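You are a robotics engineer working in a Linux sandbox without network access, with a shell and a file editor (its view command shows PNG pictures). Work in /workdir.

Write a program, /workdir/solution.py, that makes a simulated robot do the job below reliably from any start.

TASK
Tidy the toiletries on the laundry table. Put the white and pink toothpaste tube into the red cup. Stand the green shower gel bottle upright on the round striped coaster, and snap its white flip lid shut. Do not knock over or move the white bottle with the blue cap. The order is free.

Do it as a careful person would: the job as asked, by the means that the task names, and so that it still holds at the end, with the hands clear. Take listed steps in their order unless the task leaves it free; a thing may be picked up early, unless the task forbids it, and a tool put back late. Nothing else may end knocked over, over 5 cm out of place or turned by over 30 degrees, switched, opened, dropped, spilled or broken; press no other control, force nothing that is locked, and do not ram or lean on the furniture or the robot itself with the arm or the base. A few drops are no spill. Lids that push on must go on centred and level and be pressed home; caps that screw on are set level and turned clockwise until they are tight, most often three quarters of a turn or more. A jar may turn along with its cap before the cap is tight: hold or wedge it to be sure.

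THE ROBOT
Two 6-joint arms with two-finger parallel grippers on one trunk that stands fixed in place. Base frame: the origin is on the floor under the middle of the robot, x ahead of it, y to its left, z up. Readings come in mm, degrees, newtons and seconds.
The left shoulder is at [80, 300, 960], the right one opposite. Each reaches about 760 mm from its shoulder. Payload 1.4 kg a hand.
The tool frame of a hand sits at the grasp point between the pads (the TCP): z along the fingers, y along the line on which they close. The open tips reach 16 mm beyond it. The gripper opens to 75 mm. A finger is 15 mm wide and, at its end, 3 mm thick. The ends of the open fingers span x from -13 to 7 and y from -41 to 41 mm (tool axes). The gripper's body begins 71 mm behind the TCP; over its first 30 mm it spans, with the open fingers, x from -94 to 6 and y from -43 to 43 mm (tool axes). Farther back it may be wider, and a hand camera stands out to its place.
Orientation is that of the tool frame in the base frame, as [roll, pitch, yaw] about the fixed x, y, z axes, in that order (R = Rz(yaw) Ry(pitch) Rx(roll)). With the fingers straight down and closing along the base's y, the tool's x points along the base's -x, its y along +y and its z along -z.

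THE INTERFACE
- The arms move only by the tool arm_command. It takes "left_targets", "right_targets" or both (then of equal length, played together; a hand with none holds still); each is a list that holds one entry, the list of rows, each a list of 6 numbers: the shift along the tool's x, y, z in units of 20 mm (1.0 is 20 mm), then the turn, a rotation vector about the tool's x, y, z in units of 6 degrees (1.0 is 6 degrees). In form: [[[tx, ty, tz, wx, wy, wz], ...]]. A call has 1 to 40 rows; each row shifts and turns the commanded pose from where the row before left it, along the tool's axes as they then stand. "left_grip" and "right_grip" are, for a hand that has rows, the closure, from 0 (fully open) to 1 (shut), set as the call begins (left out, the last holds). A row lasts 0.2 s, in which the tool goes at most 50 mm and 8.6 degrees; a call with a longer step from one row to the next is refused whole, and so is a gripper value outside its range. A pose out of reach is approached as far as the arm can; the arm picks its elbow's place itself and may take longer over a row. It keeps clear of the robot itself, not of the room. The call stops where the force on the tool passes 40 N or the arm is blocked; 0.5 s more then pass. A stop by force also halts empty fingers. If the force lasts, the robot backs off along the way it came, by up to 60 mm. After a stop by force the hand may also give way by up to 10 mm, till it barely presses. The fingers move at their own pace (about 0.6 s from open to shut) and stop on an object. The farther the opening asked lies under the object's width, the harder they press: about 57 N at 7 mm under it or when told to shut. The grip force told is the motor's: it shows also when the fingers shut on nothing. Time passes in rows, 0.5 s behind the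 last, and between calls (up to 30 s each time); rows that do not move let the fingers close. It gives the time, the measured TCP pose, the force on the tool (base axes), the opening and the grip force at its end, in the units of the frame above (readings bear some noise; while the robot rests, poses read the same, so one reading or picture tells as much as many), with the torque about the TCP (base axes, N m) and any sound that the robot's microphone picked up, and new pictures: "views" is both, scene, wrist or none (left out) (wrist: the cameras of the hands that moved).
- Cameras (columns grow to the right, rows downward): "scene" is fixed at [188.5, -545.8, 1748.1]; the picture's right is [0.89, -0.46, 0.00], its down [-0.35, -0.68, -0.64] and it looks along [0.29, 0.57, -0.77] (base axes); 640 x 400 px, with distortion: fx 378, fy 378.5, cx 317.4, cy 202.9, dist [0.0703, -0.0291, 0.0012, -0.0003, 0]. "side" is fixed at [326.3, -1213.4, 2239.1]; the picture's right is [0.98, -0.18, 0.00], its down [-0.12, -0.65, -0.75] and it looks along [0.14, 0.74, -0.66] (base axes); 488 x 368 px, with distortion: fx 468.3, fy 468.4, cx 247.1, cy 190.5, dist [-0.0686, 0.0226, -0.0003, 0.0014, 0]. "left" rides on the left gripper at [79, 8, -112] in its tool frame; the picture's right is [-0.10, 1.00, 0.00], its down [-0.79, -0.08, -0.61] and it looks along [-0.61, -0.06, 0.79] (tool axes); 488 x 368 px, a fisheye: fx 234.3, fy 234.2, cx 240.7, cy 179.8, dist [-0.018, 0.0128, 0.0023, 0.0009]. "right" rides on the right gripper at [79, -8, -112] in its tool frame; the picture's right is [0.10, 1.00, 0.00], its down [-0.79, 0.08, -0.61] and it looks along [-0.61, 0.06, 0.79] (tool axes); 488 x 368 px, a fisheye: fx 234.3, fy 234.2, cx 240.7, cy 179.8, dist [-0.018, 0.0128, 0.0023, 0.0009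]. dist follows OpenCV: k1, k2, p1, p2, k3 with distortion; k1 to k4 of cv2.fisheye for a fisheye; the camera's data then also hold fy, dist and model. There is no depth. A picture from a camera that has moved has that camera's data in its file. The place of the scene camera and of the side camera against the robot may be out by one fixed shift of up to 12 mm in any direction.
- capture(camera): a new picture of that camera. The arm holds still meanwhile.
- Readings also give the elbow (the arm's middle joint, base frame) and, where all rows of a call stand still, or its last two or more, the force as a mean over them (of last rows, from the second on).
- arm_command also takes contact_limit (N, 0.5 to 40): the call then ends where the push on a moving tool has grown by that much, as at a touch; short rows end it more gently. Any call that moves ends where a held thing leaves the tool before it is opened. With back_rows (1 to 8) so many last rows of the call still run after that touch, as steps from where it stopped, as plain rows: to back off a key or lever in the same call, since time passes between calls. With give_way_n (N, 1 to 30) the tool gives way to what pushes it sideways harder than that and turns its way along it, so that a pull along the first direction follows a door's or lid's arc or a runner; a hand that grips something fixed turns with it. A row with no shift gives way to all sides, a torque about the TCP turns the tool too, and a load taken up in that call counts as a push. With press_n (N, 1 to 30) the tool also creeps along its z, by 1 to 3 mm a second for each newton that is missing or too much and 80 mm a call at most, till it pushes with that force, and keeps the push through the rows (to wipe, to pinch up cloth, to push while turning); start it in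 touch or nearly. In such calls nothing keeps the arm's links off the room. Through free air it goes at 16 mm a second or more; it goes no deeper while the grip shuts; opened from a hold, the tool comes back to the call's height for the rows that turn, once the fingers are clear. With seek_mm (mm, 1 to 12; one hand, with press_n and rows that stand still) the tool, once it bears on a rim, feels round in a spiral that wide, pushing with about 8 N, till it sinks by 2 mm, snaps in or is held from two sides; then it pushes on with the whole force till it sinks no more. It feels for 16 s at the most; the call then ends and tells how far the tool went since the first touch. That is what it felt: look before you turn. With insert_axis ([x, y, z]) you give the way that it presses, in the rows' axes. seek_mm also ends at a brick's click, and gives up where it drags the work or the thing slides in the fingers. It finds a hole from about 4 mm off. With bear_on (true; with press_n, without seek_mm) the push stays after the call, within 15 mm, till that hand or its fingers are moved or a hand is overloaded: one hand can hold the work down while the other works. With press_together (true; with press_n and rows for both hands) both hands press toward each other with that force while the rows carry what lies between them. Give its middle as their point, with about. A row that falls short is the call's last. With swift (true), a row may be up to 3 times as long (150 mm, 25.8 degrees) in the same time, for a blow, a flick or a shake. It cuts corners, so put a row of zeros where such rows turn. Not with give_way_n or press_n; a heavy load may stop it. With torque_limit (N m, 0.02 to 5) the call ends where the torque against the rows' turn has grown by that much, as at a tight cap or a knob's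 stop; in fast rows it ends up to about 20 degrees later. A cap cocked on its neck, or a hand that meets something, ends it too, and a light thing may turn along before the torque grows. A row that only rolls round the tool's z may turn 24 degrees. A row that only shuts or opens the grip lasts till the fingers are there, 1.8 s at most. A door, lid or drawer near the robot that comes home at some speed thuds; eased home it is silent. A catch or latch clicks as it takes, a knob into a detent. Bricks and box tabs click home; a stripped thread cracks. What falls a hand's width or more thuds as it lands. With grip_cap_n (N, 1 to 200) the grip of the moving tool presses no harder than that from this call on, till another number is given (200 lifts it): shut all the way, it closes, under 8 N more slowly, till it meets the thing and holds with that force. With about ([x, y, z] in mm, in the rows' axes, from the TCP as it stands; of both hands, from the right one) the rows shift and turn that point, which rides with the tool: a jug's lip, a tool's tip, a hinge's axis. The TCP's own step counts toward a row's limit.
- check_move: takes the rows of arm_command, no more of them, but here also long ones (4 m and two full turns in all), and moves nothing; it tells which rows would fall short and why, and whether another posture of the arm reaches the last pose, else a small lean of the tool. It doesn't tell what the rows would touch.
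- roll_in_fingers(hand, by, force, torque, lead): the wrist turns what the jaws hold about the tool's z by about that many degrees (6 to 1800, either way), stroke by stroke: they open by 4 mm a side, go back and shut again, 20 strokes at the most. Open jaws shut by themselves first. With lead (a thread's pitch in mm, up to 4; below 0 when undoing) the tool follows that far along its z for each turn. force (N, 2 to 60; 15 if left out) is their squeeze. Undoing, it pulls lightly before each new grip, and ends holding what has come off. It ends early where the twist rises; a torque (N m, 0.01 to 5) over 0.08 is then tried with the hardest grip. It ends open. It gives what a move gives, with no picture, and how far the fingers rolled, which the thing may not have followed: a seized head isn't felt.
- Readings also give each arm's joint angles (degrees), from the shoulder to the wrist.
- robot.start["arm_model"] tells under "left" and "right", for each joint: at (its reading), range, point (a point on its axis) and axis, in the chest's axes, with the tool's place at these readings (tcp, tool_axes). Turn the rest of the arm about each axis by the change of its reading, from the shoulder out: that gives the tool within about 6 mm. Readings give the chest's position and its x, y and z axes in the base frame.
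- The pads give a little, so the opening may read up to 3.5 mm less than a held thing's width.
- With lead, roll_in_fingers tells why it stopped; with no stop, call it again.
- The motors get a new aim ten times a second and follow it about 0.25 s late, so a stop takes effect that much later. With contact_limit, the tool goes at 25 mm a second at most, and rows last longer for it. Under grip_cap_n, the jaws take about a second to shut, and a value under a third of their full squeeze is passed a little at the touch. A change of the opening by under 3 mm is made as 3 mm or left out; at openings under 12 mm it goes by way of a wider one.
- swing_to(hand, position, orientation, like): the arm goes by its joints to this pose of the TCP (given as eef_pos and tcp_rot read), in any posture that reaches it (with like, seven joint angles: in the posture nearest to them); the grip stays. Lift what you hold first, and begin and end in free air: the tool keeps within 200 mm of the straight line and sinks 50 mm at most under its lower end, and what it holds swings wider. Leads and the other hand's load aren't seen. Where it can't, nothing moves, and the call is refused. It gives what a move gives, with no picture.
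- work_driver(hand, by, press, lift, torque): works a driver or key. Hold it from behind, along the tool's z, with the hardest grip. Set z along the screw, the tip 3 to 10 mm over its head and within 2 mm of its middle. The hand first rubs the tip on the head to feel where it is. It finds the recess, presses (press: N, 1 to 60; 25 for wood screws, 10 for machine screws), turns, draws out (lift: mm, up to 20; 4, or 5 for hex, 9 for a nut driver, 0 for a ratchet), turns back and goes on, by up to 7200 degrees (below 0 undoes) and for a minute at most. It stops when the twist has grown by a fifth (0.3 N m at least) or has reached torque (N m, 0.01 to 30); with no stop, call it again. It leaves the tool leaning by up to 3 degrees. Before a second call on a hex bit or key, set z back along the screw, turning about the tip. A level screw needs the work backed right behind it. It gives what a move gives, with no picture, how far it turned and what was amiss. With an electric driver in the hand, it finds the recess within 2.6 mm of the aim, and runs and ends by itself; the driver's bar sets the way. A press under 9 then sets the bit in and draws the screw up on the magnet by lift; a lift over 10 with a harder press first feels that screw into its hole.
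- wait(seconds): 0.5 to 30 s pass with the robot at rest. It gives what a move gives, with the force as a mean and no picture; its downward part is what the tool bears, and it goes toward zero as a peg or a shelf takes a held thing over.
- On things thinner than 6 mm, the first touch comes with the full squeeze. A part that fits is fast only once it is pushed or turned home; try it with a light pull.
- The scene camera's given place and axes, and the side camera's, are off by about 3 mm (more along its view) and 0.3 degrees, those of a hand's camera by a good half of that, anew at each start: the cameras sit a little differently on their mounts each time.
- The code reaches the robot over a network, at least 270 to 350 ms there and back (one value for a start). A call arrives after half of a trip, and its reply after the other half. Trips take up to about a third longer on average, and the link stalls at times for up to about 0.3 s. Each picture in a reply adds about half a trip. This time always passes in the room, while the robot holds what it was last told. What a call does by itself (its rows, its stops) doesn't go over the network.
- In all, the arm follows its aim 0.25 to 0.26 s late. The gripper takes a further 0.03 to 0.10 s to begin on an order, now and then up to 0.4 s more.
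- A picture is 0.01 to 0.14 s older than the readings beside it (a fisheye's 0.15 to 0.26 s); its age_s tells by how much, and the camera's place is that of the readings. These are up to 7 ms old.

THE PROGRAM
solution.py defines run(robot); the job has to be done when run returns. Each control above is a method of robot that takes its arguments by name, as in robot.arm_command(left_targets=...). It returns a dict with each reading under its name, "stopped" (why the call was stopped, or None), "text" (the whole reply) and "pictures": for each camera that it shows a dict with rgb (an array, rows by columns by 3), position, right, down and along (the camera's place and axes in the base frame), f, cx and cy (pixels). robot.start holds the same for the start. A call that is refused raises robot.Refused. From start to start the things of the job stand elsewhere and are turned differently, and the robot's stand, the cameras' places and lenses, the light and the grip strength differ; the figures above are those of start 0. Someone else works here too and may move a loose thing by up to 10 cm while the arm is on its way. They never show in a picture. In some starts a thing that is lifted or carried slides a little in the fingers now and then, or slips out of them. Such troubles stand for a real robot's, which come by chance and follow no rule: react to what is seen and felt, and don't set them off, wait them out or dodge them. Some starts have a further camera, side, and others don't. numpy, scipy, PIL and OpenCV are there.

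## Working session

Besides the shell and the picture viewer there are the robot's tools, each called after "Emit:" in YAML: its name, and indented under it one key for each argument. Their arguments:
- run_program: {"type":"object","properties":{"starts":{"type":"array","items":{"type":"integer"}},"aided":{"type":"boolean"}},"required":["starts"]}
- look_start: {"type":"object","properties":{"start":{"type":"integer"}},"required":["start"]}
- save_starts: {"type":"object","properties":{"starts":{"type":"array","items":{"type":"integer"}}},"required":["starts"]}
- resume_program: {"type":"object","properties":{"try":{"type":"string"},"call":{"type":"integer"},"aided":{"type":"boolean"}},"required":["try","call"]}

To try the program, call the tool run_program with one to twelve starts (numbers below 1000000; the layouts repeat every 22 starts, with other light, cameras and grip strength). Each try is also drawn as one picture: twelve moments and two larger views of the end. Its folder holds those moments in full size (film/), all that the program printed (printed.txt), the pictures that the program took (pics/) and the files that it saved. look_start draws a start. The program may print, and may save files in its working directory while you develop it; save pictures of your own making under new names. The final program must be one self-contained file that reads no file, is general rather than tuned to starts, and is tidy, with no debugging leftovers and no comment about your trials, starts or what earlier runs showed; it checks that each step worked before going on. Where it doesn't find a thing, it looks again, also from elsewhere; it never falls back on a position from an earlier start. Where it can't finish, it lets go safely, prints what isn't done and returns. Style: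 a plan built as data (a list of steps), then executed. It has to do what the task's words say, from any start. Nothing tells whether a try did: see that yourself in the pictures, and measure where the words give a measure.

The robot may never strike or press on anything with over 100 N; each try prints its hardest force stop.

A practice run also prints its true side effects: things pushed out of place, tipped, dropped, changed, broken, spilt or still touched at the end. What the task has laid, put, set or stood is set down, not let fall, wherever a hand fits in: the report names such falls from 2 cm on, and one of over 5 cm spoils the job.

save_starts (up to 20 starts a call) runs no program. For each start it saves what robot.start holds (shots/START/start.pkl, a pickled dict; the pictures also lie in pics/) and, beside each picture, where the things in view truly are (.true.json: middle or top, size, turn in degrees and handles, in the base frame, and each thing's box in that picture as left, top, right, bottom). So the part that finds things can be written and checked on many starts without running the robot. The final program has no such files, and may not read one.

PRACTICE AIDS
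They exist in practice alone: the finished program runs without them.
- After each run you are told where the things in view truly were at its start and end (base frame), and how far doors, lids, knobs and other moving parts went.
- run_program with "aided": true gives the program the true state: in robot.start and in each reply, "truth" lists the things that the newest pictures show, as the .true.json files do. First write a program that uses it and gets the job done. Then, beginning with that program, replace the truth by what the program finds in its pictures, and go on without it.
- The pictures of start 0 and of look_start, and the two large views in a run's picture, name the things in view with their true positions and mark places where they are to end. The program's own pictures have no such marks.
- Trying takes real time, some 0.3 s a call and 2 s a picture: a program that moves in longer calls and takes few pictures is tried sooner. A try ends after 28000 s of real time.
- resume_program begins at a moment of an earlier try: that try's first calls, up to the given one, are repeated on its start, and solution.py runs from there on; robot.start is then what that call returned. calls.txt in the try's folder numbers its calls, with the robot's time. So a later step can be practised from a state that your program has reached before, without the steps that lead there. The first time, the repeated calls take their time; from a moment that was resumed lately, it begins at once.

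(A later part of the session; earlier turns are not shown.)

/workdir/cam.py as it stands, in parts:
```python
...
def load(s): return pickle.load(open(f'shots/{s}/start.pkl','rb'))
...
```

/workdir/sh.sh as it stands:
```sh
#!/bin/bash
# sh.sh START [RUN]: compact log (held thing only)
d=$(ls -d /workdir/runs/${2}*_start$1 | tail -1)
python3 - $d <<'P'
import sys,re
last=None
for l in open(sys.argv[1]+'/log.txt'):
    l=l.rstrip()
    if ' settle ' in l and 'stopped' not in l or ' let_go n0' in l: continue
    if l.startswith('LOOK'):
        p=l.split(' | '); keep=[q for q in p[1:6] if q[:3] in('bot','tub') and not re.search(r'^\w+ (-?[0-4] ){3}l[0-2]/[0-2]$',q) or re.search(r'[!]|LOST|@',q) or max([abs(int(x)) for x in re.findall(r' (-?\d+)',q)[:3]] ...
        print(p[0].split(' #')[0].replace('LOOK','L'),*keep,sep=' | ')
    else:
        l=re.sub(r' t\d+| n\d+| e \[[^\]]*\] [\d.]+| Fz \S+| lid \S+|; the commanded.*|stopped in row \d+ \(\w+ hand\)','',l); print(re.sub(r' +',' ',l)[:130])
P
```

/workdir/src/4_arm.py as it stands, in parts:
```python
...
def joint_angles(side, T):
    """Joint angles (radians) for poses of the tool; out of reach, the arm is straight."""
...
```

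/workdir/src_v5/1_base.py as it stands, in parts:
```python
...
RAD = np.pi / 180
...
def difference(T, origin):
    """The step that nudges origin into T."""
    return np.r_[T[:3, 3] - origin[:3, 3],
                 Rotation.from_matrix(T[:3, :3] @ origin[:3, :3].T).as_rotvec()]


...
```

```bash
cd /workdir && for d in runs/032_*; do s=${d##*start}; echo "== $s looks $(grep -c ^LOOK $d/log.txt) click $(grep 'heard: cl' $d/log.txt | sed -E 's/.*(fold_lid|press_lid).* lift (-?[0-9]+).*/\1 \2/' | tr '\n' ' ')"; ./sh.sh $s 032 | grep -E '!|LOST|stop|reach|leant|blocked' | cut -c1-170; done; ./sh.sh 87 032 | cut -c1-110 | head -50
```

```text
== 100 looks 19 click press_lid -10 
== 104 looks 25 click press_lid -10 
L0 | cle LOST | bot 6 -1 -0 l0/0 | tub 5 3 0 l0/0
== 105 looks 20 click press_lid -16 
== 86 looks 20 click press_lid -8 
L0 | cle 6 9 0 | bot 4 6 -0 l0/0 | coa LOST | tub 5 5 0 l0/0
== 87 looks 24 click press_lid -16 
== 88 looks 19 click press_lid -20 
== 90 looks 20 click press_lid -13 
== 91 looks 19 click press_lid -6 
L0 | cup 7 8 -0 | cle 8 10 0 | bot 6 9 -0 l0/0 | coa LOST | tub 7 7 0 l0/0
== 92 looks 20 click press_lid -8 
L0 | cle -5 8 0 | bot -8 6 -0 l0/0 | coa -8 7 0 | tub LOST
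== 94 looks 21 click press_lid 0 
 r#48 press_lid [ 568 1 1097] lift 0 op 0.0 41.7 B[554, -3, 988] y119 tilt 0 T[535, -263, 982] y-77 tilt 0 heard: click / stops so
 r#49 press_lid [ 566 -1 1097] lift 0 op 0.0 41.6 stops so far: 1
 r#50 press_lid [ 566 -1 1115] lift 0 op 0.0 41.8 stops so far: 1
 r#54 travel [ 252 -243 1134] lift 0 op 0.0 41.7 stops so far: 1
 l#55 travel [ 425 87 1080] lift 0 op 74.9 0.2 stops so far: 1
 l#59 travel [ 501 14 1060] lift 0 op 74.9 0.0 stops so far: 1
 l#63 grasp [ 541 3 1059] lift 0 op 74.9 0.0 stops so far: 1
 l#65 grasp [ 564 -6 1060] lift 0 op 74.9 0.1 stops so far: 1
 l#68 take_up [ 568 -8 1076] lift 3 op 39.4 42.2 B[554, -5, 1003] y119 tilt 1 stops so far: 1
 l#73 travel [ 678 89 1085] lift 3 op 39.4 42.0 B[666, 91, 1016] y124 tilt 1 stops so far: 1
 l#78 travel [ 767 165 1096] lift 3 op 39.4 42.4 B[756, 164, 1026] y129 tilt 1 stops so far: 1
 l#86 set_down [ 767 162 1076] lift 3 op 39.4 41.9 B[755, 163, 1005] y128 tilt 0 stops so far: 1
 l#87 set_down [ 767 161 1064] lift 0 op 39.4 42.2 B[754, 163, 996] y128 tilt 1 stops so far: 1
 l#90 let_go [ 705 175 1063] lift 0 op 74.9 0.1 stops so far: 1
 l#94 travel [ 255 250 1125] lift 0 op 74.9 0.1 stops so far: 1
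 r#95 travel [ 408 -229 1077] lift 0 op 74.9 0.0 stops so far: 1
 r#99 travel [ 498 -221 1049] lift 0 op 74.9 0.1 stops so far: 1
 r#104 grasp [ 523 -249 1032] lift 0 op 74.9 0.1 stops so far: 1
 r#105 grasp [ 537 -266 1027] lift 0 op 74.9 0.0 stops so far: 1
 r#110 take_up [ 537 -265 1041] lift 1 op 17.2 12.3 T[535, -262, 1002] y-52 tilt 1 stops so far: 1
 r#115 travel [ 587 -239 1122] lift 1 op 16.8 11.0 T[588, -237, 1082] y-34 tilt 6 stops so far: 1
 r#120 travel [ 664 -253 1152] lift 1 op 16.8 10.5 T[666, -252, 1114] y-16 tilt 8 stops so far: 1
 r#128 set_down [ 680 -249 1040] lift 1 op 16.8 11.7 T[683, -248, 1001] y-15 tilt 9 stops so far: 1
 r#130 set_down [ 681 -249 1027] lift 0 op 16.8 11.0 T[682, -249, 989] y-15 tilt 7 stops so far: 1
 r#133 let_go [ 621 -234 1045] lift 0 op 56.9 0.1 stops so far: 1
 r#137 travel [ 255 -249 1124] lift 0 op 56.9 0.1 stops so far: 1
== 96 looks 18 click press_lid -20 
== 97 looks 19 click press_lid -13 
L0 | cup -13 7 -0 | cle -12 7 0 | bot -15 7 -0 l0/0 | coa -13 8 0 | tub -12 6 0 l0/0
 l#3 travel [ 255 249 1125] lift 0 op 75.0 0.1
 r#4 travel [ 254 -250 1125] lift 0 op 75.0 0.0
L1
 l#9 travel [ 382 205 1131] lift 0 op 0.0 39.5
L2
 l#16 fold_lid [ 357 255 1103] lift 0 op 0.0 38.4
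 l#17 fold_lid [ 358 254 1126] lift 0 op 0.0 38.6
L3
 l#21 travel [ 364 254 1121] lift 0 op 0.0 38.6
L4
 l#26 press_lid [ 365 254 1103] lift 0 op 0.0 39.2
 l#27 press_lid [ 365 255 1095] lift 0 op 0.0 38.7
 l#28 press_lid [ 365 254 1095] lift -3 op 0.0 38.6 B[373, 245, 988] y-155 tilt 0 T[557, -318, 982] y168 tilt 
 l#29 press_lid [ 365 254 1094] lift -6 op 0.0 39.2 B[373, 245, 988] y-155 tilt 0 T[557, -318, 982] y168 tilt 
 l#30 press_lid [ 365 253 1094] lift -8 op 0.0 38.7 B[373, 245, 988] y-155 tilt 0 T[557, -318, 982] y168 tilt 
 l#31 press_lid [ 365 254 1093] lift -10 op 0.0 38.8 B[373, 245, 988] y-155 tilt 0 T[557, -318, 982] y168 tilt
 l#32 press_lid [ 365 253 1092] lift -13 op 0.0 38.5 B[373, 245, 988] y-155 tilt 0 T[557, -318, 982] y168 tilt
 l#33 press_lid [ 365 253 1090] lift -16 op 0.0 39.3 B[373, 245, 988] y-155 tilt 0 T[557, -318, 982] y168 tilt
 l#34 press_lid [ 365 254 1097] lift 0 op 0.0 38.5
 l#35 press_lid [ 365 254 1117] lift 0 op 0.0 38.5
L5
 l#39 travel [ 339 254 1118] lift 0 op 75.0 0.1
L6
 l#43 travel [ 319 254 1081] lift 0 op 75.0 0.1
L7
 l#47 grasp [ 355 248 1064] lift 0 op 75.0 0.0
 l#48 grasp [ 378 243 1054] lift 0 op 75.0 0.0
 l#51 take_up [ 379 243 1079] lift 3 op 39.1 43.4 B[371, 245, 1010] y-155 tilt 1
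L8
 l#56 travel [ 492 298 1084] lift 3 op 38.4 38.3 B[484, 297, 1015] y-136 tilt 1
L9
 l#61 travel [ 589 343 1090] lift 3 op 36.8 43.9 B[581, 339, 1020] y-112 tilt 0
L10
 l#69 set_down [ 591 343 1071] lift 3 op 36.8 43.7 B[582, 343, 1002] y-110 tilt 1
 l#70 set_down [ 592 344 1064] lift 0 op 36.8 43.1 B[583, 342, 996] y-109 tilt 1
 l#73 let_go [ 537 321 1092] lift 0 op 74.8 0.0
L11
 l#77 travel [ 254 249 1125] lift 0 op 74.8 0.0
 r#78 travel [ 396 -284 1082] lift 0 op 75.0 0.0
L12
 r#82 travel [ 496 -311 1048] lift 0 op 75.0 0.0
L13
 r#87 grasp [ 531 -317 1031] lift 0 op 75.0 0.0
 r#89 grasp [ 554 -321 1022] lift 0 op 75.0 0.1
 r#94 take_up [ 561 -319 1061] lift 0 op 6.7 21.5 T[553, -321, 983] y170 tilt 1 : the held thing left the tool
L14
 r#99 travel [ 562 -319 1067] lift 1 op 6.7 21.9 T[553, -320, 989] y168 tilt 1
L15
 r#104 set_down [ 562 -320 1067] lift 1 op 6.7 22.0 T[553, -321, 990] y167 tilt 1
```

```bash
cd /workdir && grep -n "press_lid" runs/032_start94/log.txt | cut -c1-260; ./sh.sh 87 032 | cut -c1-130 | tail -28;  ./sh.sh 104 032 | cut -c1-130 | grep -v press_lid
```

```text
22:   r#36 t55 press_lid n1 [ 567    0 1100] e [ 1.  1. -2.] 0.2 lift 0 Fz 3.3 op 0.0 42.0  
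26:   r#40 t60 press_lid n1 [ 567    0 1100] e [0. 1. 5.] 1.3 lift 0 Fz 2.7 op 0.0 40.3  
27:   r#41 t62 press_lid n1 [ 568    0 1098] e [1. 0. 4.] 1.5 lift -3 Fz 5.8 op 0.0 42.2  B[554, -3, 988] y119 tilt 0 T[535, -263, 982] y-77 tilt 0 lid 4.9 
28:   r#42 t63 press_lid n1 [ 568    0 1097] e [1. 0. 3.] 1.3 lift -6 Fz 7.4 op 0.0 41.1  B[554, -3, 988] y119 tilt 0 T[535, -263, 982] y-77 tilt 0 lid 4.7 
29:   r#43 t65 press_lid n1 [ 568    0 1097] e [2. 1. 2.] 0.7 lift -8 Fz 7.7 op 0.0 42.2  B[554, -3, 988] y119 tilt 0 T[535, -263, 982] y-77 tilt 0 lid 4.5 
30:   r#44 t67 press_lid n1 [ 568    0 1095] e [2. 1. 1.] 0.9 lift -10 Fz 10.6 op 0.0 41.1  B[554, -3, 988] y119 tilt 0 T[535, -263, 982] y-77 tilt 0 lid 4.1 
31:   r#45 t68 press_lid n1 [ 568    0 1094] e [ 2.  0. -0.] 0.6 lift -13 Fz 12.5 op 0.0 42.0  B[554, -3, 988] y119 tilt 0 T[535, -263, 982] y-77 tilt 0 lid 4.0 
32:   r#46 t70 press_lid n1 [ 568    1 1093] e [ 1.  1. -2.] 0.5 lift -16 Fz 15.4 op 0.0 41.6  B[554, -3, 988] y119 tilt 0 T[535, -263, 982] y-77 tilt 0 lid 3.7 
33:   r#47 t72 press_lid n1 [ 568    0 1092] e [ 2.  0. -2.] 0.7 lift -18 Fz 16.7 op 0.0 41.8  B[554, -3, 988] y119 tilt 0 T[535, -263, 982] y-77 tilt 0 lid 3.5 
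34:   r#48 t74 press_lid n1 [ 568    1 1097] e [1. 1. 2.] 1.5 lift 0 Fz 0.4 op 0.0 41.7  B[554, -3, 988] y119 tilt 0 T[535, -263, 982] y-77 tilt 0 lid -0.0 heard: click / stops so far: 1 / stopped in row 4 (right hand): the arm was blocked (hand on something o
35:   r#49 t75 press_lid n1 [ 566   -1 1097] e [-0. -0.  2.] 0.3 lift 0 Fz 0.4 op 0.0 41.6  stops so far: 1
36:   r#50 t77 press_lid n1 [ 566   -1 1115] e [-1. -0. -4.] 2.4 lift 0 Fz -2.0 op 0.0 41.8  stops so far: 1
 r#87 grasp [ 531 -317 1031] lift 0 op 75.0 0.0
 r#89 grasp [ 554 -321 1022] lift 0 op 75.0 0.1
 r#94 take_up [ 561 -319 1061] lift 0 op 6.7 21.5 T[553, -321, 983] y170 tilt 1 : the held thing left the tool
L14
 r#99 travel [ 562 -319 1067] lift 1 op 6.7 21.9 T[553, -320, 989] y168 tilt 1
L15
 r#104 set_down [ 562 -320 1067] lift 1 op 6.7 22.0 T[553, -321, 990] y167 tilt 1
 r#105 set_down [ 562 -321 1059] lift 0 op 6.7 21.8 T[554, -320, 983] y167 tilt 1
 r#108 let_go [ 504 -306 1086] lift 0 op 46.7 0.2
L16
 r#112 travel [ 494 -312 1048] lift 0 op 74.5 0.1
L17
 r#116 grasp [ 527 -319 1030] lift 0 op 74.5 0.0
 r#118 grasp [ 550 -323 1022] lift 0 op 74.5 0.0
 r#121 take_up [ 554 -323 1046] lift 1 op 15.0 14.1 T[552, -323, 1002] y169 tilt 2
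L18
 r#126 travel [ 550 -174 1115] lift 1 op 14.5 10.9 T[550, -178, 1068] y-180 tilt 5
L19 | tub -1 -2 -0 l4/5
 r#131 travel [ 578 -67 1162] lift 1 op 14.0 8.9 T[578, -70, 1112] y-157 tilt 4
L20 | tub -1 -2 0 l4/4
 r#136 travel [ 555 -79 1158] lift 1 op 14.0 8.6 T[558, -78, 1108] y-156 tilt 8
L21 | tub -2 -3 0 l8/8
 r#144 set_down [ 570 -72 1049] lift 1 op 14.0 9.2 T[573, -74, 1000] y-157 tilt 8
 r#145 set_down [ 569 -73 1038] lift 0 op 14.0 8.7 T[571, -75, 989] y-157 tilt 7
 r#148 let_go [ 515 -96 1067] lift 0 op 54.1 0.0
L22 | tub -1 -2 -1 l4/0
 r#152 travel [ 255 -249 1124] lift 0 op 54.1 0.0
L23
L0 | cle LOST | bot 6 -1 -0 l0/0 | tub 5 3 0 l0/0
 l#2 travel [ 256 250 1122] lift 0 op 75.0 0.0
 r#3 travel [ 254 -249 1123] lift 0 op 75.0 0.1
L1
 l#7 travel [ 408 138 1126] lift 0 op 0.0 43.5
L2
 l#10 travel [ 496 71 1130] lift 0 op 0.0 42.9
L3
 l#16 fold_lid [ 449 37 1103] lift 0 op 0.0 43.2
 l#17 fold_lid [ 450 39 1128] lift 0 op 0.0 43.0
L4
 l#20 travel [ 452 37 1128] lift 0 op 0.0 43.1
L5
 l#23 travel [ 456 34 1120] lift 0 op 0.0 43.1
L6
L7
 l#37 travel [ 468 90 1074] lift 0 op 75.0 0.0
L8
 l#41 grasp [ 466 52 1061] lift 0 op 75.0 0.0
 l#44 grasp [ 465 31 1055] lift 0 op 75.0 0.1
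 l#46 take_up [ 465 31 1088] lift 3 op 38.9 44.1 B[458, 40, 989] y-44 tilt 3
L9 | bot 0 1 -1 l4/3
 l#50 travel [ 454 26 1091] lift 3 op 38.9 44.2 B[455, 37, 992] y-46 tilt 1
L10
 l#56 set_down [ 454 28 1091] lift 3 op 38.9 44.0 B[453, 37, 993] y-46 tilt 0
 l#60 set_down [ 454 27 1085] lift 0 op 38.9 44.1 B[452, 38, 988] y-45 tilt 1
 l#63 let_go [ 455 88 1114] lift 0 op 75.0 0.0
L11
 l#66 travel [ 421 77 1096] lift 0 op 75.0 0.1
L12
 l#69 travel [ 401 49 1078] lift 0 op 75.0 0.1
L13
 l#74 grasp [ 437 44 1063] lift 0 op 75.0 0.0
 l#76 grasp [ 459 41 1053] lift 0 op 75.0 0.1
 l#79 take_up [ 462 39 1077] lift 3 op 39.1 41.9 B[450, 40, 1007] y-46 tilt 1
L14
 l#83 travel [ 530 110 1081] lift 3 op 38.4 38.1 B[519, 109, 1013] y-42 tilt 1
L15
 l#87 travel [ 605 189 1089] lift 3 op 38.4 38.5 B[595, 187, 1020] y-39 tilt 0
L16
 l#92 set_down [ 605 187 1071] lift 3 op 38.2 38.1 B[595, 188, 1002] y-39 tilt 1
 l#93 set_down [ 605 187 1064] lift 0 op 38.2 37.2 B[593, 188, 996] y-40 tilt 2
 l#96 let_go [ 546 185 1092] lift 0 op 75.0 0.2
L17
 l#99 travel [ 253 250 1125] lift 0 op 75.0 0.0
 r#100 travel [ 479 -254 1061] lift 0 op 75.0 0.0
L18
 r#103 travel [ 581 -256 1032] lift 0 op 75.0 0.1
L19
 r#109 grasp [ 618 -243 1029] lift 0 op 75.0 0.1
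 r#110 grasp [ 642 -235 1026] lift 0 op 75.0 0.0
 r#113 take_up [ 642 -234 1041] lift 1 op 14.6 14.2 T[643, -237, 998] y-159 tilt 1
L20
 r#117 travel [ 663 -169 1110] lift 1 op 14.6 14.4 T[665, -170, 1070] y-164 tilt 2
L21
 r#121 travel [ 695 -72 1157] lift 1 op 14.6 13.6 T[702, -70, 1117] y-161 tilt 8
L22 | bot? 0 -0 -1 l0/0 | tub 0 2 -1 l8/8
 r#128 set_down [ 713 -66 1044] lift 1 op 14.6 13.8 T[719, -61, 1004] y-160 tilt 8
 r#132 set_down [ 714 -66 1029] lift 0 op 14.6 14.3 T[719, -62, 989] y-160 tilt 7
 r#135 let_go [ 652 -88 1026] lift 0 op 54.7 0.0
L23 | tub -4 -1 0 l6/0
 r#138 travel [ 255 -250 1125] lift 0 op 54.7 0.0
L24 | tub -3 1 0 l4/0
```

```bash
cd /workdir && export OPENBLAS_NUM_THREADS=1 && sed -n 34p runs/032_start94/log.txt | cut -c150-; cat > dev/t16.py <<'E'
# lag of the hardest press in each run
import sys; sys.path[:0]=['/workdir','/workdir/dev']
from t2 import *
import pickle
for d in sorted(G.glob('/workdir/runs/'+sys.argv[1]+'_*')):
    try: P=pickle.load(open(d+'/plays.pkl','rb'))
    except Exception: continue
    k=[i for i,p in enumerate(P) if p['lift']<-1]
    if not k: continue
    i=k[-1]
    for p in P[i:i+2]:
        if p['lift']<-1 or p['st']:
            c=p['aims'][-1]; r=p['r'] if not p['st'] else p['r0']
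            lag=(joint_angles(p['side'],c)-joint_angles(p['side'],r))/RAD
            print(d[-12:],'lift',p['lift'],'lag',lag.round(1),'mm',difference(c,r)[:3].round(),'deg %.1f'%(np.linalg.norm(difference(c,r)[3:])/RAD),'q',(joint_angles(p['side'],r)/RAD).round(),'qc5 %.0f'%(joint_angles(p['side'],c)[4]/RAD),(p['st'] or '')[:60])
E
python3 dev/t16.py '03*' | sort -k3 -n | cut -c1-210 | head -24
```

```text
0.0 heard: click / stops so far: 1 / stopped in row 4 (right hand): the arm was blocked (hand on something outside); the commanded pose is now the measured one
/031_start85 lift -23.0 lag [ -0.2   7.3   6.   10.1 -11.6   0.9] mm [ -18.   -4. -130.] deg 26.9 q [-46.  32.  70.  23.  80. -37.] qc5 68 
/030_start48 lift -20.5 lag [0.3 6.  5.  8.2 3.6 1.3] mm [-18.  16. -82.] deg 20.8 q [-34.  19. 105. -40.  81.   5.] qc5 85 
/032_start88 lift -20.5 lag [ 0.1  6.4  5.2  9.3 -8.6  0.8] mm [ -11.    0. -111.] deg 23.2 q [-53.  29.  76.  13.  79. -29.] qc5 71 
/032_start96 lift -20.5 lag [-0.2  6.7  4.3 10.6 -7.4 -0.2] mm [  -7.   -6. -101.] deg 22.7 q [-19.  26.  84.   6.  83. -20.] qc5 76 
/031_start68 lift -18.0 lag [ 0.   7.   4.  10.3  1.4  0.2] mm [  -4.    2. -107.] deg 21.1 q [-12.  53.  46.  -3. -83.   6.] qc5 -82 
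/032_start94 lift -18.0 lag [-0.2  7.1  5.1  9.7 -4.6  0.6] mm [  -3.   -7. -121.] deg 23.0 q [ 15.  50.  46.  11.  78. -16.] qc5 73 
/030_start56 lift -15.5 lag [ 0.2  4.9  3.5  9.   1.6 -1.5] mm [ -7.   9. -75.] deg 16.0 q [-43.  31.  86. -33.  83.   2.] qc5 84 
/031_start79 lift -15.5 lag [ 0.   4.5  3.4  7.  -0.4  0.6] mm [ -5.   6. -62.] deg 15.6 q [-49.  16. 104. -26.  84.  -4.] qc5 83 
/031_start80 lift -15.5 lag [-0.1  5.5  3.6  8.8 -6.3  0.4] mm [ -7.  -6. -90.] deg 19.3 q [-17.  31.  74.  13.  80. -29.] qc5 73 
/031_start84 lift -15.5 lag [ 0.2  5.2  4.4  7.3  7.4 -0.1] mm [ -1.  10. -93.] deg 18.6 q [-13.  35.  66.  23. -79.  32.] qc5 -71 
/032_start87 lift -15.5 lag [ 0.1  2.6  3.9  5.7 -7.2  0.9] mm [ -4.  -4. -52.] deg 14.9 q [-41. -19. 130.   9.  85. -29.] qc5 77 
032_start105 lift -15.5 lag [0.  5.1 2.9 8.8 5.8 0.9] mm [ -5.   4. -82.] deg 17.0 q [ 50.  29.  77.   8. -81.  32.] qc5 -76 
/031_start67 lift -13.0 lag [-0.1  3.9  3.1  6.9  4.7  0.4] mm [ -0.   4. -64.] deg 14.4 q [ -9.  18.  93.   1. -80.  21.] qc5 -75 
/031_start71 lift -13.0 lag [-0.   4.5  3.4  6.3 -6.   0.4] mm [ -3.  -5. -74.] deg 15.8 q [-39.  31.  73.  17.  82. -28.] qc5 77 
/031_start73 lift -13.0 lag [ 0.1  4.7  2.6  8.2  5.3 -0. ] mm [  4.   5. -79.] deg 16.4 q [-23.  33.  70.   8. -77.  28.] qc5 -72 
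/031_start76 lift -13.0 lag [-0.   4.5  3.4  6.8 -5.5 -0.4] mm [  1.  -5. -77.] deg 15.3 q [ 10.  36.  66.  16.  80. -24.] qc5 75 
/031_start77 lift -13.0 lag [-0.   3.7  3.   8.   2.1 -0.5] mm [-11.   8. -54.] deg 14.3 q [-33.  13. 113. -42.  79.  10.] qc5 81 
/032_start90 lift -13.0 lag [-0.   4.8  3.8  6.2  1.4 -0.9] mm [  0.   0. -79.] deg 15.8 q [-12.  54.  43.  -1. -84.   8.] qc5 -82 
/032_start97 lift -13.0 lag [-0.1  3.7  3.5  6.3 -5.1  0.5] mm [ -4.  -2. -62.] deg 14.9 q [-33.  16.  97.   4.  83. -23.] qc5 78 
/030_start50 lift -10.5 lag [-0.1  4.5  2.2  6.5 -2.1  0.1] mm [  1.  -2. -70.] deg 13.5 q [ 16.  50.  47.  10.  77. -15.] qc5 75 
032_start100 lift -10.5 lag [0.1 3.7 3.1 2.6 1.  1.9] mm [ -3.   5. -53.] deg 11.3 q [-43.  30.  87. -32.  83.   1.] qc5 84 
032_start104 lift -10.5 lag [-0.   3.3  2.5  5.   5.4  0.1] mm [  4.   3. -54.] deg 12.0 q [-14.  20.  89.  11. -83.  30.] qc5 -78 
/030_start53 lift -8.0 lag [-0.1  2.4  2.   3.4 -2.7  0.2] mm [ -1.  -3. -37.] deg 8.4 q [-33.  16.  96.   5.  83. -24.] qc5 80 
/030_start61 lift -8.0 lag [-0.   2.8  2.   4.5  3.2 -0.2] mm [ -1.   3. -47.] deg 10.0 q [ 50.  29.  77.   9. -82.  33.] qc5 -78 
```

```bash
cd /workdir && export OPENBLAS_NUM_THREADS=1 && cat > /tmp/a.py <<'E'
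import sys; sys.path[:0]=['/workdir','/workdir/dev']
from t2 import *
import pickle
for d in sorted(G.glob('/workdir/runs/0*')):
    try: P=pickle.load(open(d+'/plays.pkl','rb'))
    except Exception: continue
    for p in P:
        if p['st'] and ('blocked' in p['st'] or 'force' in p['st']) and '031_start82' not in d:
            c=p['aims'][-1] if len(p['aims']) else p['c0']
            for r in (p['r'],):
                lag=(joint_angles(p['side'],c)-joint_angles(p['side'],r))/RAD
                print(d[-12:],p['n'],len(p['aims']),'lag',lag.round(1),'mm',difference(c,r)[:3].round(),'deg %.1f'%(np.linalg.norm(difference(c,r)[3:])/RAD),'q',(joint_angles(p['side'],r)/RAD).round(),p['st'][11:90])
E
python3 /tmp/a.py | cut -c1-230; grep -h -o "the arm was blocked[^;]*" runs/*/log.txt runs/*/printed.txt 2>/dev/null | sort | uniq -c; grep -n -B3 -A1 "blocked" runs/01[0-5]*/printed.txt runs/01[0-5]*/log.txt 2>/dev/null | cut -c1-220 | head -30; grep -n -i "stop\|block" runs/029_start48/calls.txt | cut -c1-200 | head
```

```text
/020_start15 338 1 lag [ 0.1 -2.6  0.  -4.9 -0.   0. ] mm [-7.  6. 52.] deg 7.5 q [-29.  50.  40.  -4.  -1.  -3.] row 2 (left hand): the arm was blocked; the commanded pose is now the measured 
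/020_start15 344 0 lag [ 0.1 -1.4 -0.3 -2.7 -0.1 -0.2] mm [-4.  4. 31.] deg 4.4 q [-29.  50.  39.  -6.  -1.  -3.] row 3 (left hand): the arm was blocked; the commanded pose is now the measured 
/020_start15 348 1 lag [ 0.1 -0.4 -1.1 -2.1 -0.   0.2] mm [-1.  2. 23.] deg 3.7 q [-29.  50.  39.  -5.  -1.  -3.] row 2 (left hand): the arm was blocked; the commanded pose is now the measured 
/020_start15 353 1 lag [ 0.1 -0.6 -3.7 -1.1  0.1  0.2] mm [-4.  4. 43.] deg 5.4 q [-29.  50.  42.  -7.  -2.  -3.] row 2 (left hand): the arm was blocked; the commanded pose is now the measured 
/020_start15 354 0 lag [ 0.  -0.1  0.1 -1.8  0.1 -0. ] mm [1. 0. 9.] deg 1.9 q [-29.  50.  42.  -5.  -2.  -3.] row 3 (left hand): the arm was blocked; the commanded pose is now the measured 
/020_start15 400 5 lag [-0.  -2.  -1.8 -0.8 -0.  -0. ] mm [-1.  0. 39.] deg 4.6 q [-33.  24.  98. -31.   1.  -2.] row 6 (left hand): the arm was blocked; the commanded pose is now the measured 
/020_start15 417 13 lag [ 0.2 -0.6  1.8 -4.2 -0.2  0.1] mm [-1.  2. 10.] deg 3.1 q [-32.  54.  51. -23.  10.  -4.] row 14 (left hand): the arm was blocked; the commanded pose is now the measured
/020_start15 434 4 lag [ 0.  -0.4  2.  -6.3 -0.2  0. ] mm [-1.  0. 14.] deg 4.7 q [-32.  54.  52. -22.  10.  -4.] row 2 (left hand): the force on the tool changed by as much as was asked; the c
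s/020_start7 189 21 lag [  0.    2.7  18.1 -24.6   0.   -0. ] mm [ -0.   0. -85.] deg 3.8 q [ 16.  52.  46. -17.  -0.  -2.] row 2 (right hand): the force on the tool changed by as much as was asked; the 
/032_start94 48 2 lag [-0.1  8.3  5.5 13.8 -6.   0. ] mm [  -7.   -9. -143.] deg 28.3 q [ 15.  50.  46.   9.  79. -16.] row 4 (right hand): the arm was blocked (hand on something outside); the comman
     12 the arm was blocked
      3 the arm was blocked (hand on something ou
      8 the arm was blocked (hand on something outside)
runs/010_start1/printed.txt-21-F20 l t 44.2 at [ 474.6   72.8 1093.6] err [ 0.4 -0.8 -8. ] [0.5 1.3 0.2] F [-1.1  1.4 19. ] op 0.0 40.3 
runs/010_start1/printed.txt-22-         B[474, 76, 988] y48 tilt 1 T[674, -72, 982] y103 tilt 0 C[613, 58, 945] y-27 tilt 0 lid 3.5 [-0.63, 0.51, 18.73]
runs/010_start1/printed.txt-23-        dq [ 0.1  5.7  5.4 16.2 -0.1  0.3] tau [-0.   8.6  7.1  2.6  0.   0. ]
runs/010_start1/printed.txt:24:F24 l t 47.5 at [ 482.7   70.1 1101.4] err [ 8.4 -3.5 -0.1] [-0.4 -1.1  0.4] F [-1.4  1.4  1.2] op 0.0 39.8 heard: click / stops so far: 1 / stopped in row 9 (left hand): the arm was blocke
runs/010_start1/printed.txt-25-         B[473, 77, 988] y48 tilt 0 T[674, -72, 982] y103 tilt 0 C[613, 58, 945] y-27 tilt 0 lid -0.0 [-1.44, 0.57, 20.27]
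--
runs/011_start0/printed.txt-7-70 4 36 dq [ 0.  10.8  7.6  8.8 -0.1 -0. ] far 131 27 [2.89, -0.75, 20.3] 
runs/011_start0/printed.txt-8-45 4 10 dq [-0.   3.   2.7  8.6 -0.1 -0. ] far 74 14 [1.12, -0.15, 10.72] 
runs/011_start0/printed.txt-9-45 4 16 dq [-0.   4.8  4.4 13.7 -0.1 -0. ] far 117 23 [-0.53, 0.48, 15.35] 
runs/011_start0/printed.txt:10:45 4 20 dq [-0.   6.   5.5 17.1 -0.1 -0. ] far 144 29 [-0.24, 0.3, 18.09] stops so far: 1 / stopped in row 10 (left hand): the arm was blocked (hand on something ou
runs/011_start0/printed.txt-11-45 30 10 dq [ 0.   3.   2.7  8.7 -0.   0. ] far 75 14 [-0.46, -0.36, 10.89] 
runs/011_start0/printed.txt-12-45 30 16 dq [-0.   4.9  4.4 13.9 -0.   0. ] far 119 23 [0.47, -1.09, 15.53] 
runs/011_start0/printed.txt:13:45 30 20 dq [-0.   6.1  5.5 17.4 -0.   0. ] far 146 29 [-0.46, 0.01, 18.35] stops so far: 2 / stopped in row 4 (left hand): the arm was blocked (hand on something ou
runs/011_start0/printed.txt-14-35 4 10 dq [-0.   3.   2.9 10.7 -0.   0. ] far 87 17 [0.88, -0.22, 9.61] 
runs/011_start0/printed.txt:15:35 4 16 dq [-0.   4.9  4.6 17.1 -0.1  0. ] far 138 27 [1.46, -0.03, 14.4] stops so far: 3 / stopped in row 16 (left hand): the arm was blocked (hand on something ou
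--
runs/012_start12/printed.txt-2-dip 30
runs/012_start12/printed.txt-3-arc l t 29.6 at [ 531.7   87.8 1103.7] err [ 1.7 -0.5  4.4] [-0.4 -0.9 -0. ] F [ 4.3 -2.   3. ] op 0.0 41.2 
runs/012_start12/printed.txt-4-         B[551, 79, 988] y-114 tilt 0 lid 5.4
runs/012_start12/printed.txt:5:F30 l t 50.0 at [ 535.3   88.6 1104.7] err [5.2 0.2 5.4] [-1.  -2.1  0.2] F [-2.8  1.3  0.6] op 0.0 42.0 heard: click / stops so far: 1 / stopped in row 10 (left hand): the arm was blocked 
runs/012_start12/printed.txt-6-         B[551, 79, 988] y-114 tilt 0 lid -0.0
--
runs/014_start4/log.txt-33-   l#45 t70 press_lid n1 [ 503  182 1092] e [-0.8  0.2 -2.6] 0.5 lift -24 Fz 21.4 op 0.0 38.5 
runs/014_start4/log.txt-34-   l#46 t71 press_lid n1 [ 502  181 1089] e [-1.8 -0.3 -2.8] 0.7 lift -26 Fz 23.9 op 0.0 38.5 
runs/014_start4/log.txt-35-   l#47 t73 press_lid n1 [ 502  182 1089] e [-1.2  0.7 -0.8] 0.4 lift -28 Fz 24.9 op 0.0 38.2 
runs/014_start4/log.txt:36:   l#48 t76 press_lid n1 [ 510  184 1104] e [ 6.1  2.9 15.2] 4.4 lift 0.0 Fz 1.2 op 0.0 38.6 stops so far: 1 / stopped in row 5 (left hand): the arm was blocked (hand on something outside); the
runs/014_start4/log.txt-37-   l#49 t77 press_lid n0 [ 509  184 1103] e [0. 0. 0.] 0.0 lift 0 Fz 1.4 op 0.0 38.4 stops so far: 1
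--
runs/014_start4/log.txt-57-   l#73 t113 press_lid n1 [ 504  182 1094] e [ 0.6  0.1 -0.7] 0.3 lift -24 Fz 22.1 op 0.0 38.4 stops so far: 1
runs/014_start4/log.txt-58-   l#74 t115 press_lid n1 [ 504  180 1090] e [ 0.7 -2.1 -3.7] 0.7 lift -26 Fz 22.5 op 0.0 38.2 stops so far: 1
```

```bash
cd /workdir && cut -c1-130 runs/011_start0/printed.txt | head -40; grep -l "far " runs/*/printed.txt; for f in runs/01[45]_*/printed.txt; do if grep -q "far " $f; then echo $f; cut -c1-150 $f | head -50; fi; done
```

```text
70 4 10 dq [ 0.   3.   2.1  2.4 -0.  -0. ] far 39 8 [-2.85, 1.01, 0.13] 
70 4 16 dq [ 0.   4.8  3.4  3.9 -0.  -0. ] far 61 12 [1.13, -0.06, 2.57] 
70 4 20 dq [ 0.   6.   4.2  4.9 -0.1 -0. ] far 76 15 [3.01, 0.06, 6.75] 
70 4 24 dq [-0.   7.2  5.1  5.8 -0.1 -0. ] far 90 18 [-0.94, 0.45, 8.65] 
70 4 28 dq [-0.   8.4  5.9  6.8 -0.1 -0. ] far 104 21 [3.23, -0.09, 14.32] 
70 4 32 dq [ 0.   9.6  6.8  7.8 -0.1 -0. ] far 118 24 [3.75, -0.84, 17.4] 
70 4 36 dq [ 0.  10.8  7.6  8.8 -0.1 -0. ] far 131 27 [2.89, -0.75, 20.3] 
45 4 10 dq [-0.   3.   2.7  8.6 -0.1 -0. ] far 74 14 [1.12, -0.15, 10.72] 
45 4 16 dq [-0.   4.8  4.4 13.7 -0.1 -0. ] far 117 23 [-0.53, 0.48, 15.35] 
45 4 20 dq [-0.   6.   5.5 17.1 -0.1 -0. ] far 144 29 [-0.24, 0.3, 18.09] stops so far: 1 / stopped in row 10 (left hand): the arm
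45 30 10 dq [ 0.   3.   2.7  8.7 -0.   0. ] far 75 14 [-0.46, -0.36, 10.89] 
45 30 16 dq [-0.   4.9  4.4 13.9 -0.   0. ] far 119 23 [0.47, -1.09, 15.53] 
45 30 20 dq [-0.   6.1  5.5 17.4 -0.   0. ] far 146 29 [-0.46, 0.01, 18.35] stops so far: 2 / stopped in row 4 (left hand): the ar
35 4 10 dq [-0.   3.   2.9 10.7 -0.   0. ] far 87 17 [0.88, -0.22, 9.61] 
35 4 16 dq [-0.   4.9  4.6 17.1 -0.1  0. ] far 138 27 [1.46, -0.03, 14.4] stops so far: 3 / stopped in row 16 (left hand): the arm
runs/006_start0/printed.txt
runs/007_start0/printed.txt
runs/011_start0/printed.txt
runs/016_start3/printed.txt
runs/016_start8/printed.txt
```

```bash
cd /workdir && grep -h "press_lid" runs/01[4-9]*/log.txt runs/02*/log.txt | grep -E "click|blocked" | sed -E 's/ op .*(heard: click|stops so far)/ \1/' | cut -c1-170 | head -50; for f in $(grep -l "blocked" runs/01[4-9]*/log.txt); do echo $f; grep -B1 "blocked" $f | cut -c1-110; done; ls dev
```

```text
   l#53 t77 press_lid n1 [ 463   71 1083] e [ 0.6 -1.1 -2.5] 0.2 lift -30 Fz 25.8 heard: click
   l#36 t49 press_lid n1 [ 572   11 1093] e [-2.   0.8 -2.6] 1.1 lift -8 Fz 5.0 heard: click
   l#38 t58 press_lid n1 [ 505  108 1093] e [ 0.2 -0.1 -2.2] 0.4 lift -12 Fz 10.4 heard: click
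   l#48 t76 press_lid n1 [ 510  184 1104] e [ 6.1  2.9 15.2] 4.4 lift 0.0 Fz 1.2 stops so far: 1 / stopped in row 5 (left hand): the arm was blocked (hand on something ou
   l#76 t119 press_lid n1 [ 509  184 1102] e [ 6.3  2.2 13.7] 4.2 lift 0.0 Fz 6.7 stops so far: 2 / stopped in row 5 (left hand): the arm was blocked (hand on something o
   l#107 t165 press_lid n1 [ 507  184 1102] e [ 4.5  2.1 13.8] 3.8 lift 0.0 Fz 5.3 stops so far: 3 / stopped in row 5 (left hand): the arm was blocked (hand on something 
   l#39 t58 press_lid n1 [ 534  112 1095] e [-2.2  2.1 -2. ] 1.0 lift -14 Fz 13.0 heard: click
   r#43 t64 press_lid n1 [ 553    6 1101] e [ 2.7 -0.2  8.3] 2.5 lift 0.0 Fz 1.3 stops so far: 1 / stopped in row 5 (right hand): the arm was blocked (hand on something o
   r#67 t98 press_lid n1 [ 553    6 1099] e [2.3 0.1 7.2] 2.0 lift 0.0 Fz 0.9 stops so far: 2 / stopped in row 5 (right hand): the arm was blocked (hand on something outs
   l#42 t64 press_lid n1 [ 475   75 1085] e [ 0.7  0.1 -3.5] 0.7 lift -22 Fz 19.8 heard: click
   r#41 t63 press_lid n1 [ 539  -54 1088] e [-0.2  0.4 -2.8] 1.0 lift -18 Fz 16.2 heard: click
   l#37 t58 press_lid n1 [ 548  116 1092] e [ 1.  -0.9 -2.4] 0.3 lift -12 Fz 11.2 heard: click
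   l#47 t72 press_lid n1 [ 480  -37 1087] e [ 0.5 -0.4 -3.2] 0.7 lift -12 Fz 9.3 heard: click
   l#44 t65 press_lid n1 [ 559  305 1087] e [ 0.7 -0.6 -3. ] 0.3 lift -20 Fz 18.1 heard: click
   l#38 t62 press_lid n1 [ 511  185 1087] e [ 1. -2. -7.] 2.1 lift -20 Fz 20.4 heard: click
   r#37 t59 press_lid n1 [ 570    3 1089] e [ 1. -0. -5.] 1.2 lift -10 Fz 9.4 heard: click
   l#38 t58 press_lid n1 [ 478  -37 1087] e [ 0. -0. -8.] 1.1 lift -10 Fz 9.7 heard: click
   l#36 t53 press_lid n1 [ 560  304 1087] e [ 3. -1. -8.] 1.6 lift -18 Fz 18.0 heard: click
   l#36 t51 press_lid n1 [ 484   69 1087] e [ 2. -0. -8.] 1.8 lift -20 Fz 18.1 heard: click
   r#40 t58 press_lid n1 [ 546  -53 1088] e [ 2.  0. -7.] 1.5 lift -18 Fz 17.4 heard: click
   l#37 t54 press_lid n1 [ 546  119 1092] e [ 2. -2. -2.] 0.9 lift -10 Fz 9.7 heard: click
   l#42 t60 press_lid n1 [ 493  -41 1088] e [ 2. -0. -6.] 1.3 lift -10 Fz 11.0 heard: click
   l#34 t47 press_lid n1 [ 488  212 1090] e [ 0.  1. -4.] 1.3 lift -10 Fz 9.9 heard: click
   l#43 t59 press_lid n1 [ 470   85 1088] e [ 0. -0. -6.] 1.7 lift -16 Fz 14.4 heard: click
   l#37 t56 press_lid n1 [ 580  305 1087] e [ 3. -1. -7.] 1.6 lift -18 Fz 18.2 heard: click
   l#42 t60 press_lid n1 [ 504   35 1088] e [-1.  1. -6.] 1.4 lift -10 Fz 9.8 heard: click
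   l#45 t62 press_lid n1 [ 460   33 1087] e [ 1.  1. -8.] 1.7 lift -16 Fz 13.3 heard: click
   l#39 t58 press_lid n1 [ 518   31 1087] e [ 3. -0. -8.] 1.0 lift -10 Fz 10.4 heard: click
   l#42 t63 press_lid n1 [ 524   52 1084] e [  1.  -3. -11.] 1.8 lift -23 Fz 21.2 heard: click
   l#41 t62 press_lid n1 [ 492   50 1089] e [ 1. -3. -5.] 2.2 lift -16 Fz 15.4 heard: click
   l#43 t57 press_lid n1 [ 469   85 1088] e [ 0. -1. -7.] 1.4 lift -16 Fz 15.4 heard: click
   l#40 t56 press_lid n1 [ 504   35 1089] e [-1.  0. -6.] 1.5 lift -10 Fz 9.1 heard: click
   l#42 t61 press_lid n1 [ 494   49 1088] e [ 3. -5. -7.] 2.7 lift -18 Fz 17.3 heard: click
   l#43 t60 press_lid n1 [ 493  -42 1089] e [ 1. -1. -6.] 0.7 lift -10 Fz 9.5 heard: click
   l#43 t61 press_lid n1 [ 595   11 1092] e [ 2.  0. -2.] 0.2 lift -3 Fz 4.6 heard: click
   l#37 t57 press_lid n1 [ 370  253 1094] e [ 2. -3. -1.] 0.8 lift -10 Fz 10.7 heard: click
runs/014_start4/log.txt
   l#47 t73 press_lid n1 [ 502  182 1089] e [-1.2  0.7 -0.8] 0.4 lift -28 Fz 24.9 op 0.0 38.2 
   l#48 t76 press_lid n1 [ 510  184 1104] e [ 6.1  2.9 15.2] 4.4 lift 0.0 Fz 1.2 op 0.0 38.6 stops so far: 1 /
--
   l#75 t116 press_lid n1 [ 499  183 1089] e [-4.   1.2 -1.1] 0.9 lift -28 Fz 24.5 op 0.0 38.2 stops so far: 1
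   l#76 t119 press_lid n1 [ 509  184 1102] e [ 6.3  2.2 13.7] 4.2 lift 0.0 Fz 6.7 op 0.0 38.1 stops so far: 2 
--
   l#106 t163 press_lid n1 [ 501  182 1088] e [-1.9  0.4 -1. ] 0.5 lift -28 Fz 25.3 op 0.0 37.9 stops so far: 
   l#107 t165 press_lid n1 [ 507  184 1102] e [ 4.5  2.1 13.8] 3.8 lift 0.0 Fz 5.3 op 0.0 38.3 stops so far: 3
runs/014_start6/log.txt
   r#42 t62 press_lid n1 [ 550    5 1092] e [-0.6 -0.9 -1.5] 0.6 lift -12 Fz 10.1 op 0.0 41.8 
   r#43 t64 press_lid n1 [ 553    6 1101] e [ 2.7 -0.2  8.3] 2.5 lift 0.0 Fz 1.3 op 0.0 41.8 stops so far: 1 /
--
   r#66 t96 press_lid n1 [ 550    6 1092] e [-0.9  0.1 -1. ] 0.5 lift -14 Fz 12.8 op 0.0 41.2 stops so far: 1
   r#67 t98 press_lid n1 [ 553    6 1099] e [2.3 0.1 7.2] 2.0 lift 0.0 Fz 0.9 op 0.0 41.9 heard: click / stops
c1.pkl
c1.py
c2.py
c3.py
dv.py
e1.py
e2.py
ed.py
kin.py
knock_only.py
log.py
noside.py
replay.py
resume.py
s1.py
s2.py
s3.py
sag.py
sag2.py
sag3.py
spec.pkl
t1.py
t10.py
t11.py
t12.py
t13.py
t14.py
t15.py
t16.py
t2.py
t3.py
t4.py
t5.py
t6.py
t7.py
t8.py
t9.py
vis.py
x1.py
x2.py
x3.py
x4.py
x_hoist.py
x_rigid.py
xlib.py
```

```bash
cd /workdir && cat dev/resume.py dev/x_rigid.py dev/xlib.py; grep -n "LOOK\|travel" runs/032_start94/log.txt | head -18 | cut -c1-110; sed -n 30,56p runs/032_start94/calls.txt | cut -c1-120
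```

```text
# ---- development: carry on from the snapshot before look LOOK of run RUN (resume at the call before its first capture)
def resumed(robot):
    import json
    from PIL import Image
    L0=pickle.load(open('/workdir/runs/%s/looks.pkl'%RUN,'rb')); b=L0[LOOK]['before']
    class R:
        start=pickle.load(open('/workdir/shots/%s/start.pkl'%RUN.split('start')[1],'rb'))
        def __getattr__(s,n): return getattr(robot,n)
    w=Worker(_Spy(R())); W=w.world; W.doubt=b['doubt'].copy()
    for c in W.cameras: c.pose=b['cams'][c.name].copy()
    for n,t in W.things.items(): vars(t).update(copy.deepcopy(L0[2]['before']['things'][n]))
    w.room.note_table()
    for n,t in W.things.items(): vars(t).update(copy.deepcopy(b['things'][n]))
    for n,a in W.arms.items(): a.take(robot.start); vars(a).update(copy.deepcopy(b['arms'][n])); a.held=a.held and W.things[a.held]
    W.look(*[W.arms[a] for a in L0[LOOK]['arms']])
    return w

# ---- development: lying tube, firm grip
def run(robot):
    w=resumed(robot); t=w.tube
    for i,(goal,grips) in enumerate([(laid_handy,(25,))]+[(in_cup,(80,25))]*3):
        t.kind['lying_grips']=grips
        try:
            if t.pose is None: w.find()
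            w.carry(t,goal,*([w.cup] if goal is in_cup else []))
        except Trouble as e: print('trouble',e); w.recover()
        print(i,t.pose is not None and (t.place.round(),round(t.lean),t.seen),state(w.arms[1].reply,'T'))
        if t.pose is not None and w.tube_in_cup(): break
    raise SystemError('end of experiment')

np.set_printoptions(precision=1,suppress=True,linewidth=200)
NAMES={'bottle':'shower gel bottle','tube':'toothpaste tube','cup':'glazed cup','coaster':'beaded coaster','cleaner':'cream cleaner'}
def tr(reply): return {t['name']:t for t in reply.get('truth',[])}
def brief(r): return ' / '.join(l for l in r['text'].split('\n') if not l.startswith(('right_','left_','chest','t:','left joints','right joints')))
def say(tag,arm,goal=None):
    r=arm.reply; e=difference(arm.pose,arm.pose if goal is None else goal)
    print(tag,arm.side[0],'t',r['t'],'at',arm.pose[:3,3],'err',e[:3],e[3:]/RAD,'F',arm.force,'op',arm.opening,r[arm.side+'_grasp_force'],brief(r))
def seed(w,reply):
    T=tr(reply)
    for n,t in w.things.items():
        if NAMES[n] in T:
            t.pose=pose(list(T[NAMES[n]]['centre'][:2])+[900],turn('z',T[NAMES[n]]['yaw'])); w.forget(t,spread(.5,.5,.5,.3,.3,1))
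def state(reply,which='B'):
    T=tr(reply); o=''
    for k,n in (('B','shower gel bottle'),('T','toothpaste tube'),('C','glazed cup')):
        if n in T and k in which: o+=' %s%s y%d tilt %s'%(k,[int(v) for v in T[n]['centre']],T[n]['yaw'],T[n]['tilt'])
    if 'shower gel bottle flip lid' in T: o+=' lid %s'%T['shower gel bottle flip lid']['now']
    return o
def report(w,*arms):
    for a in arms: print('   offs',a.offsets/RAD,'rest',a.rest[:3],a.rest[3:]/RAD,'true-read',a.pose[:3,3]-a.reading[:3,3],[(t.name[:3],)+tuple(int(x) for x in w.views[a].match(t,w.known)) for t in w.known], 'lid',w.things['bottle'].lid)
def settle(arm,goal,n=2,**kw):
    for i in range(n):
        if apart(arm.pose,goal)[0]<1.2: break
        arm.send([goal],still=1,**kw)
1:LOOK0 #2  2.6s | cup -4 4 -0 | cle -0 8 -0 | bot -5 7 -0 l0/0 | coa -3 8 0 | tub -3 5 0 l0/0 | lid 70/70.0
2:   l#3 t7 travel n10 [ 255  250 1123] e [ 0.  1. -2.] 0.4 lift 0 Fz -5.1 op 74.9 0.1  
3:   r#4 t10 travel n9 [ 254 -249 1125] e [-1.  0. -0.] 0.2 lift 0 Fz 0.7 op 74.9 0.0  
4:LOOK1 #8 lr 3.2s | cup 2 -3 -0 | cle 5 -2 0 | bot 2 -2 -0 l0/0 | coa 4 -2 0 | tub 2 -3 0 l0/0 | lid 75/70.0
5:   r#9 t18 travel n8 [ 417 -104 1131] e [-0.  1.  1.] 0.4 lift 0 Fz 1.1 op 0.0 41.0  
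6:LOOK2 #12 r 1.3s | cup 2 -2 -0 | cle 4 -1 -0 | bot 2 -2 -0 l0/0 | coa 4 -1 0 | tub 3 -2 0 l0/0 | lid 60/70.0
7:   r#13 t23 travel n5 [ 508  -29 1137] e [-1. -0.  0.] 0.3 lift 0 Fz -1.4 op 0.0 42.2  
8:LOOK3 #16 r 1.2s | cup 3 -2 -0 | cle 4 -1 -0 | bot 2 -2 -0 l0/0 | coa 4 -1 0 | tub 3 -2 0 l0/0 | lid 65/70.0
14:LOOK4 #24 r 1.2s | cup 2 -2 -0 | cle 4 -2 -0 | bot 2 -2 -0 l0/0 | coa 3 -1 0 | tub 3 -2 0 l0/0 | lid 5/5.4
15:   r#25 t40 travel n4 [ 557   -3 1124] e [-0. -1. -2.] 0.4 lift 0 Fz -0.3 op 0.0 42.1  
16:LOOK5 #28 r 1.1s | cup 2 -2 -0 | cle 4 -2 0 | bot 2 -2 -0 l0/0 | coa 4 -1 0 | tub 3 -2 0 l0/0 | lid 5/5.4
17:   r#29 t46 travel n5 [ 566   -1 1122] e [-1. -1.  3.] 0.4 lift 0 Fz -2.2 op 0.0 41.9  
18:LOOK6 #32 r 1.4s | cup 2 -2 -0 | cle 4 -2 -0 | bot 2 -2 -0 l0/0 | coa? 4 -1 0 | tub 3 -2 0 l0/0 | lid 5/5.4
37:LOOK7 #53 r 0.8s | cup 2 -2 -1 | cle 4 -2 -0 | bot 1 -2 -0 l0/0 | coa? 3 -1 0 | tub 2 -2 0 l0/0 | lid 0/-0.
38:   r#54 t84 travel n14 [ 252 -243 1134] e [-3.  6.  9.] 2.9 lift 0 Fz -1.0 op 0.0 41.7  stops so far: 1
39:   l#55 t88 travel n9 [ 425   87 1080] e [-1.  0. -0.] 0.4 lift 0 Fz 2.0 op 74.9 0.2  stops so far: 1
40:LOOK8 #58 l 0.6s | cup 2 -3 -0 | cle 4 -3 -0 | bot 2 -2 -0 l0/0 | coa 4 -2 0 | tub 2 -3 0 l0/0 | lid 0/-0.0
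41:   l#59 t92 travel n4 [ 501   14 1060] e [-1. -0.  2.] 0.4 lift 0 Fz 1.2 op 74.9 0.0  stops so far: 1
30 46.6 s capture
31 47.2 s capture
32 47.8 s capture
33 50.6 s arm_command
34 51.9 s arm_command
35 53.2 s arm_command
36 54.7 s arm_command
37 56.0 s arm_command
38 57.2 s arm_command
39 58.6 s arm_command
40 60.1 s arm_command
41 61.7 s arm_command
42 63.4 s arm_command
43 65.1 s arm_command
44 66.8 s arm_command
45 68.5 s arm_command
46 70.2 s arm_command
47 71.8 s arm_command
48 74.0 s arm_command
49 75.3 s arm_command
50 77.0 s arm_command
51 77.4 s capture
52 77.9 s capture
53 78.5 s capture
54 83.6 s arm_command
55 84.7 s swing_to
56 87.7 s arm_command
```

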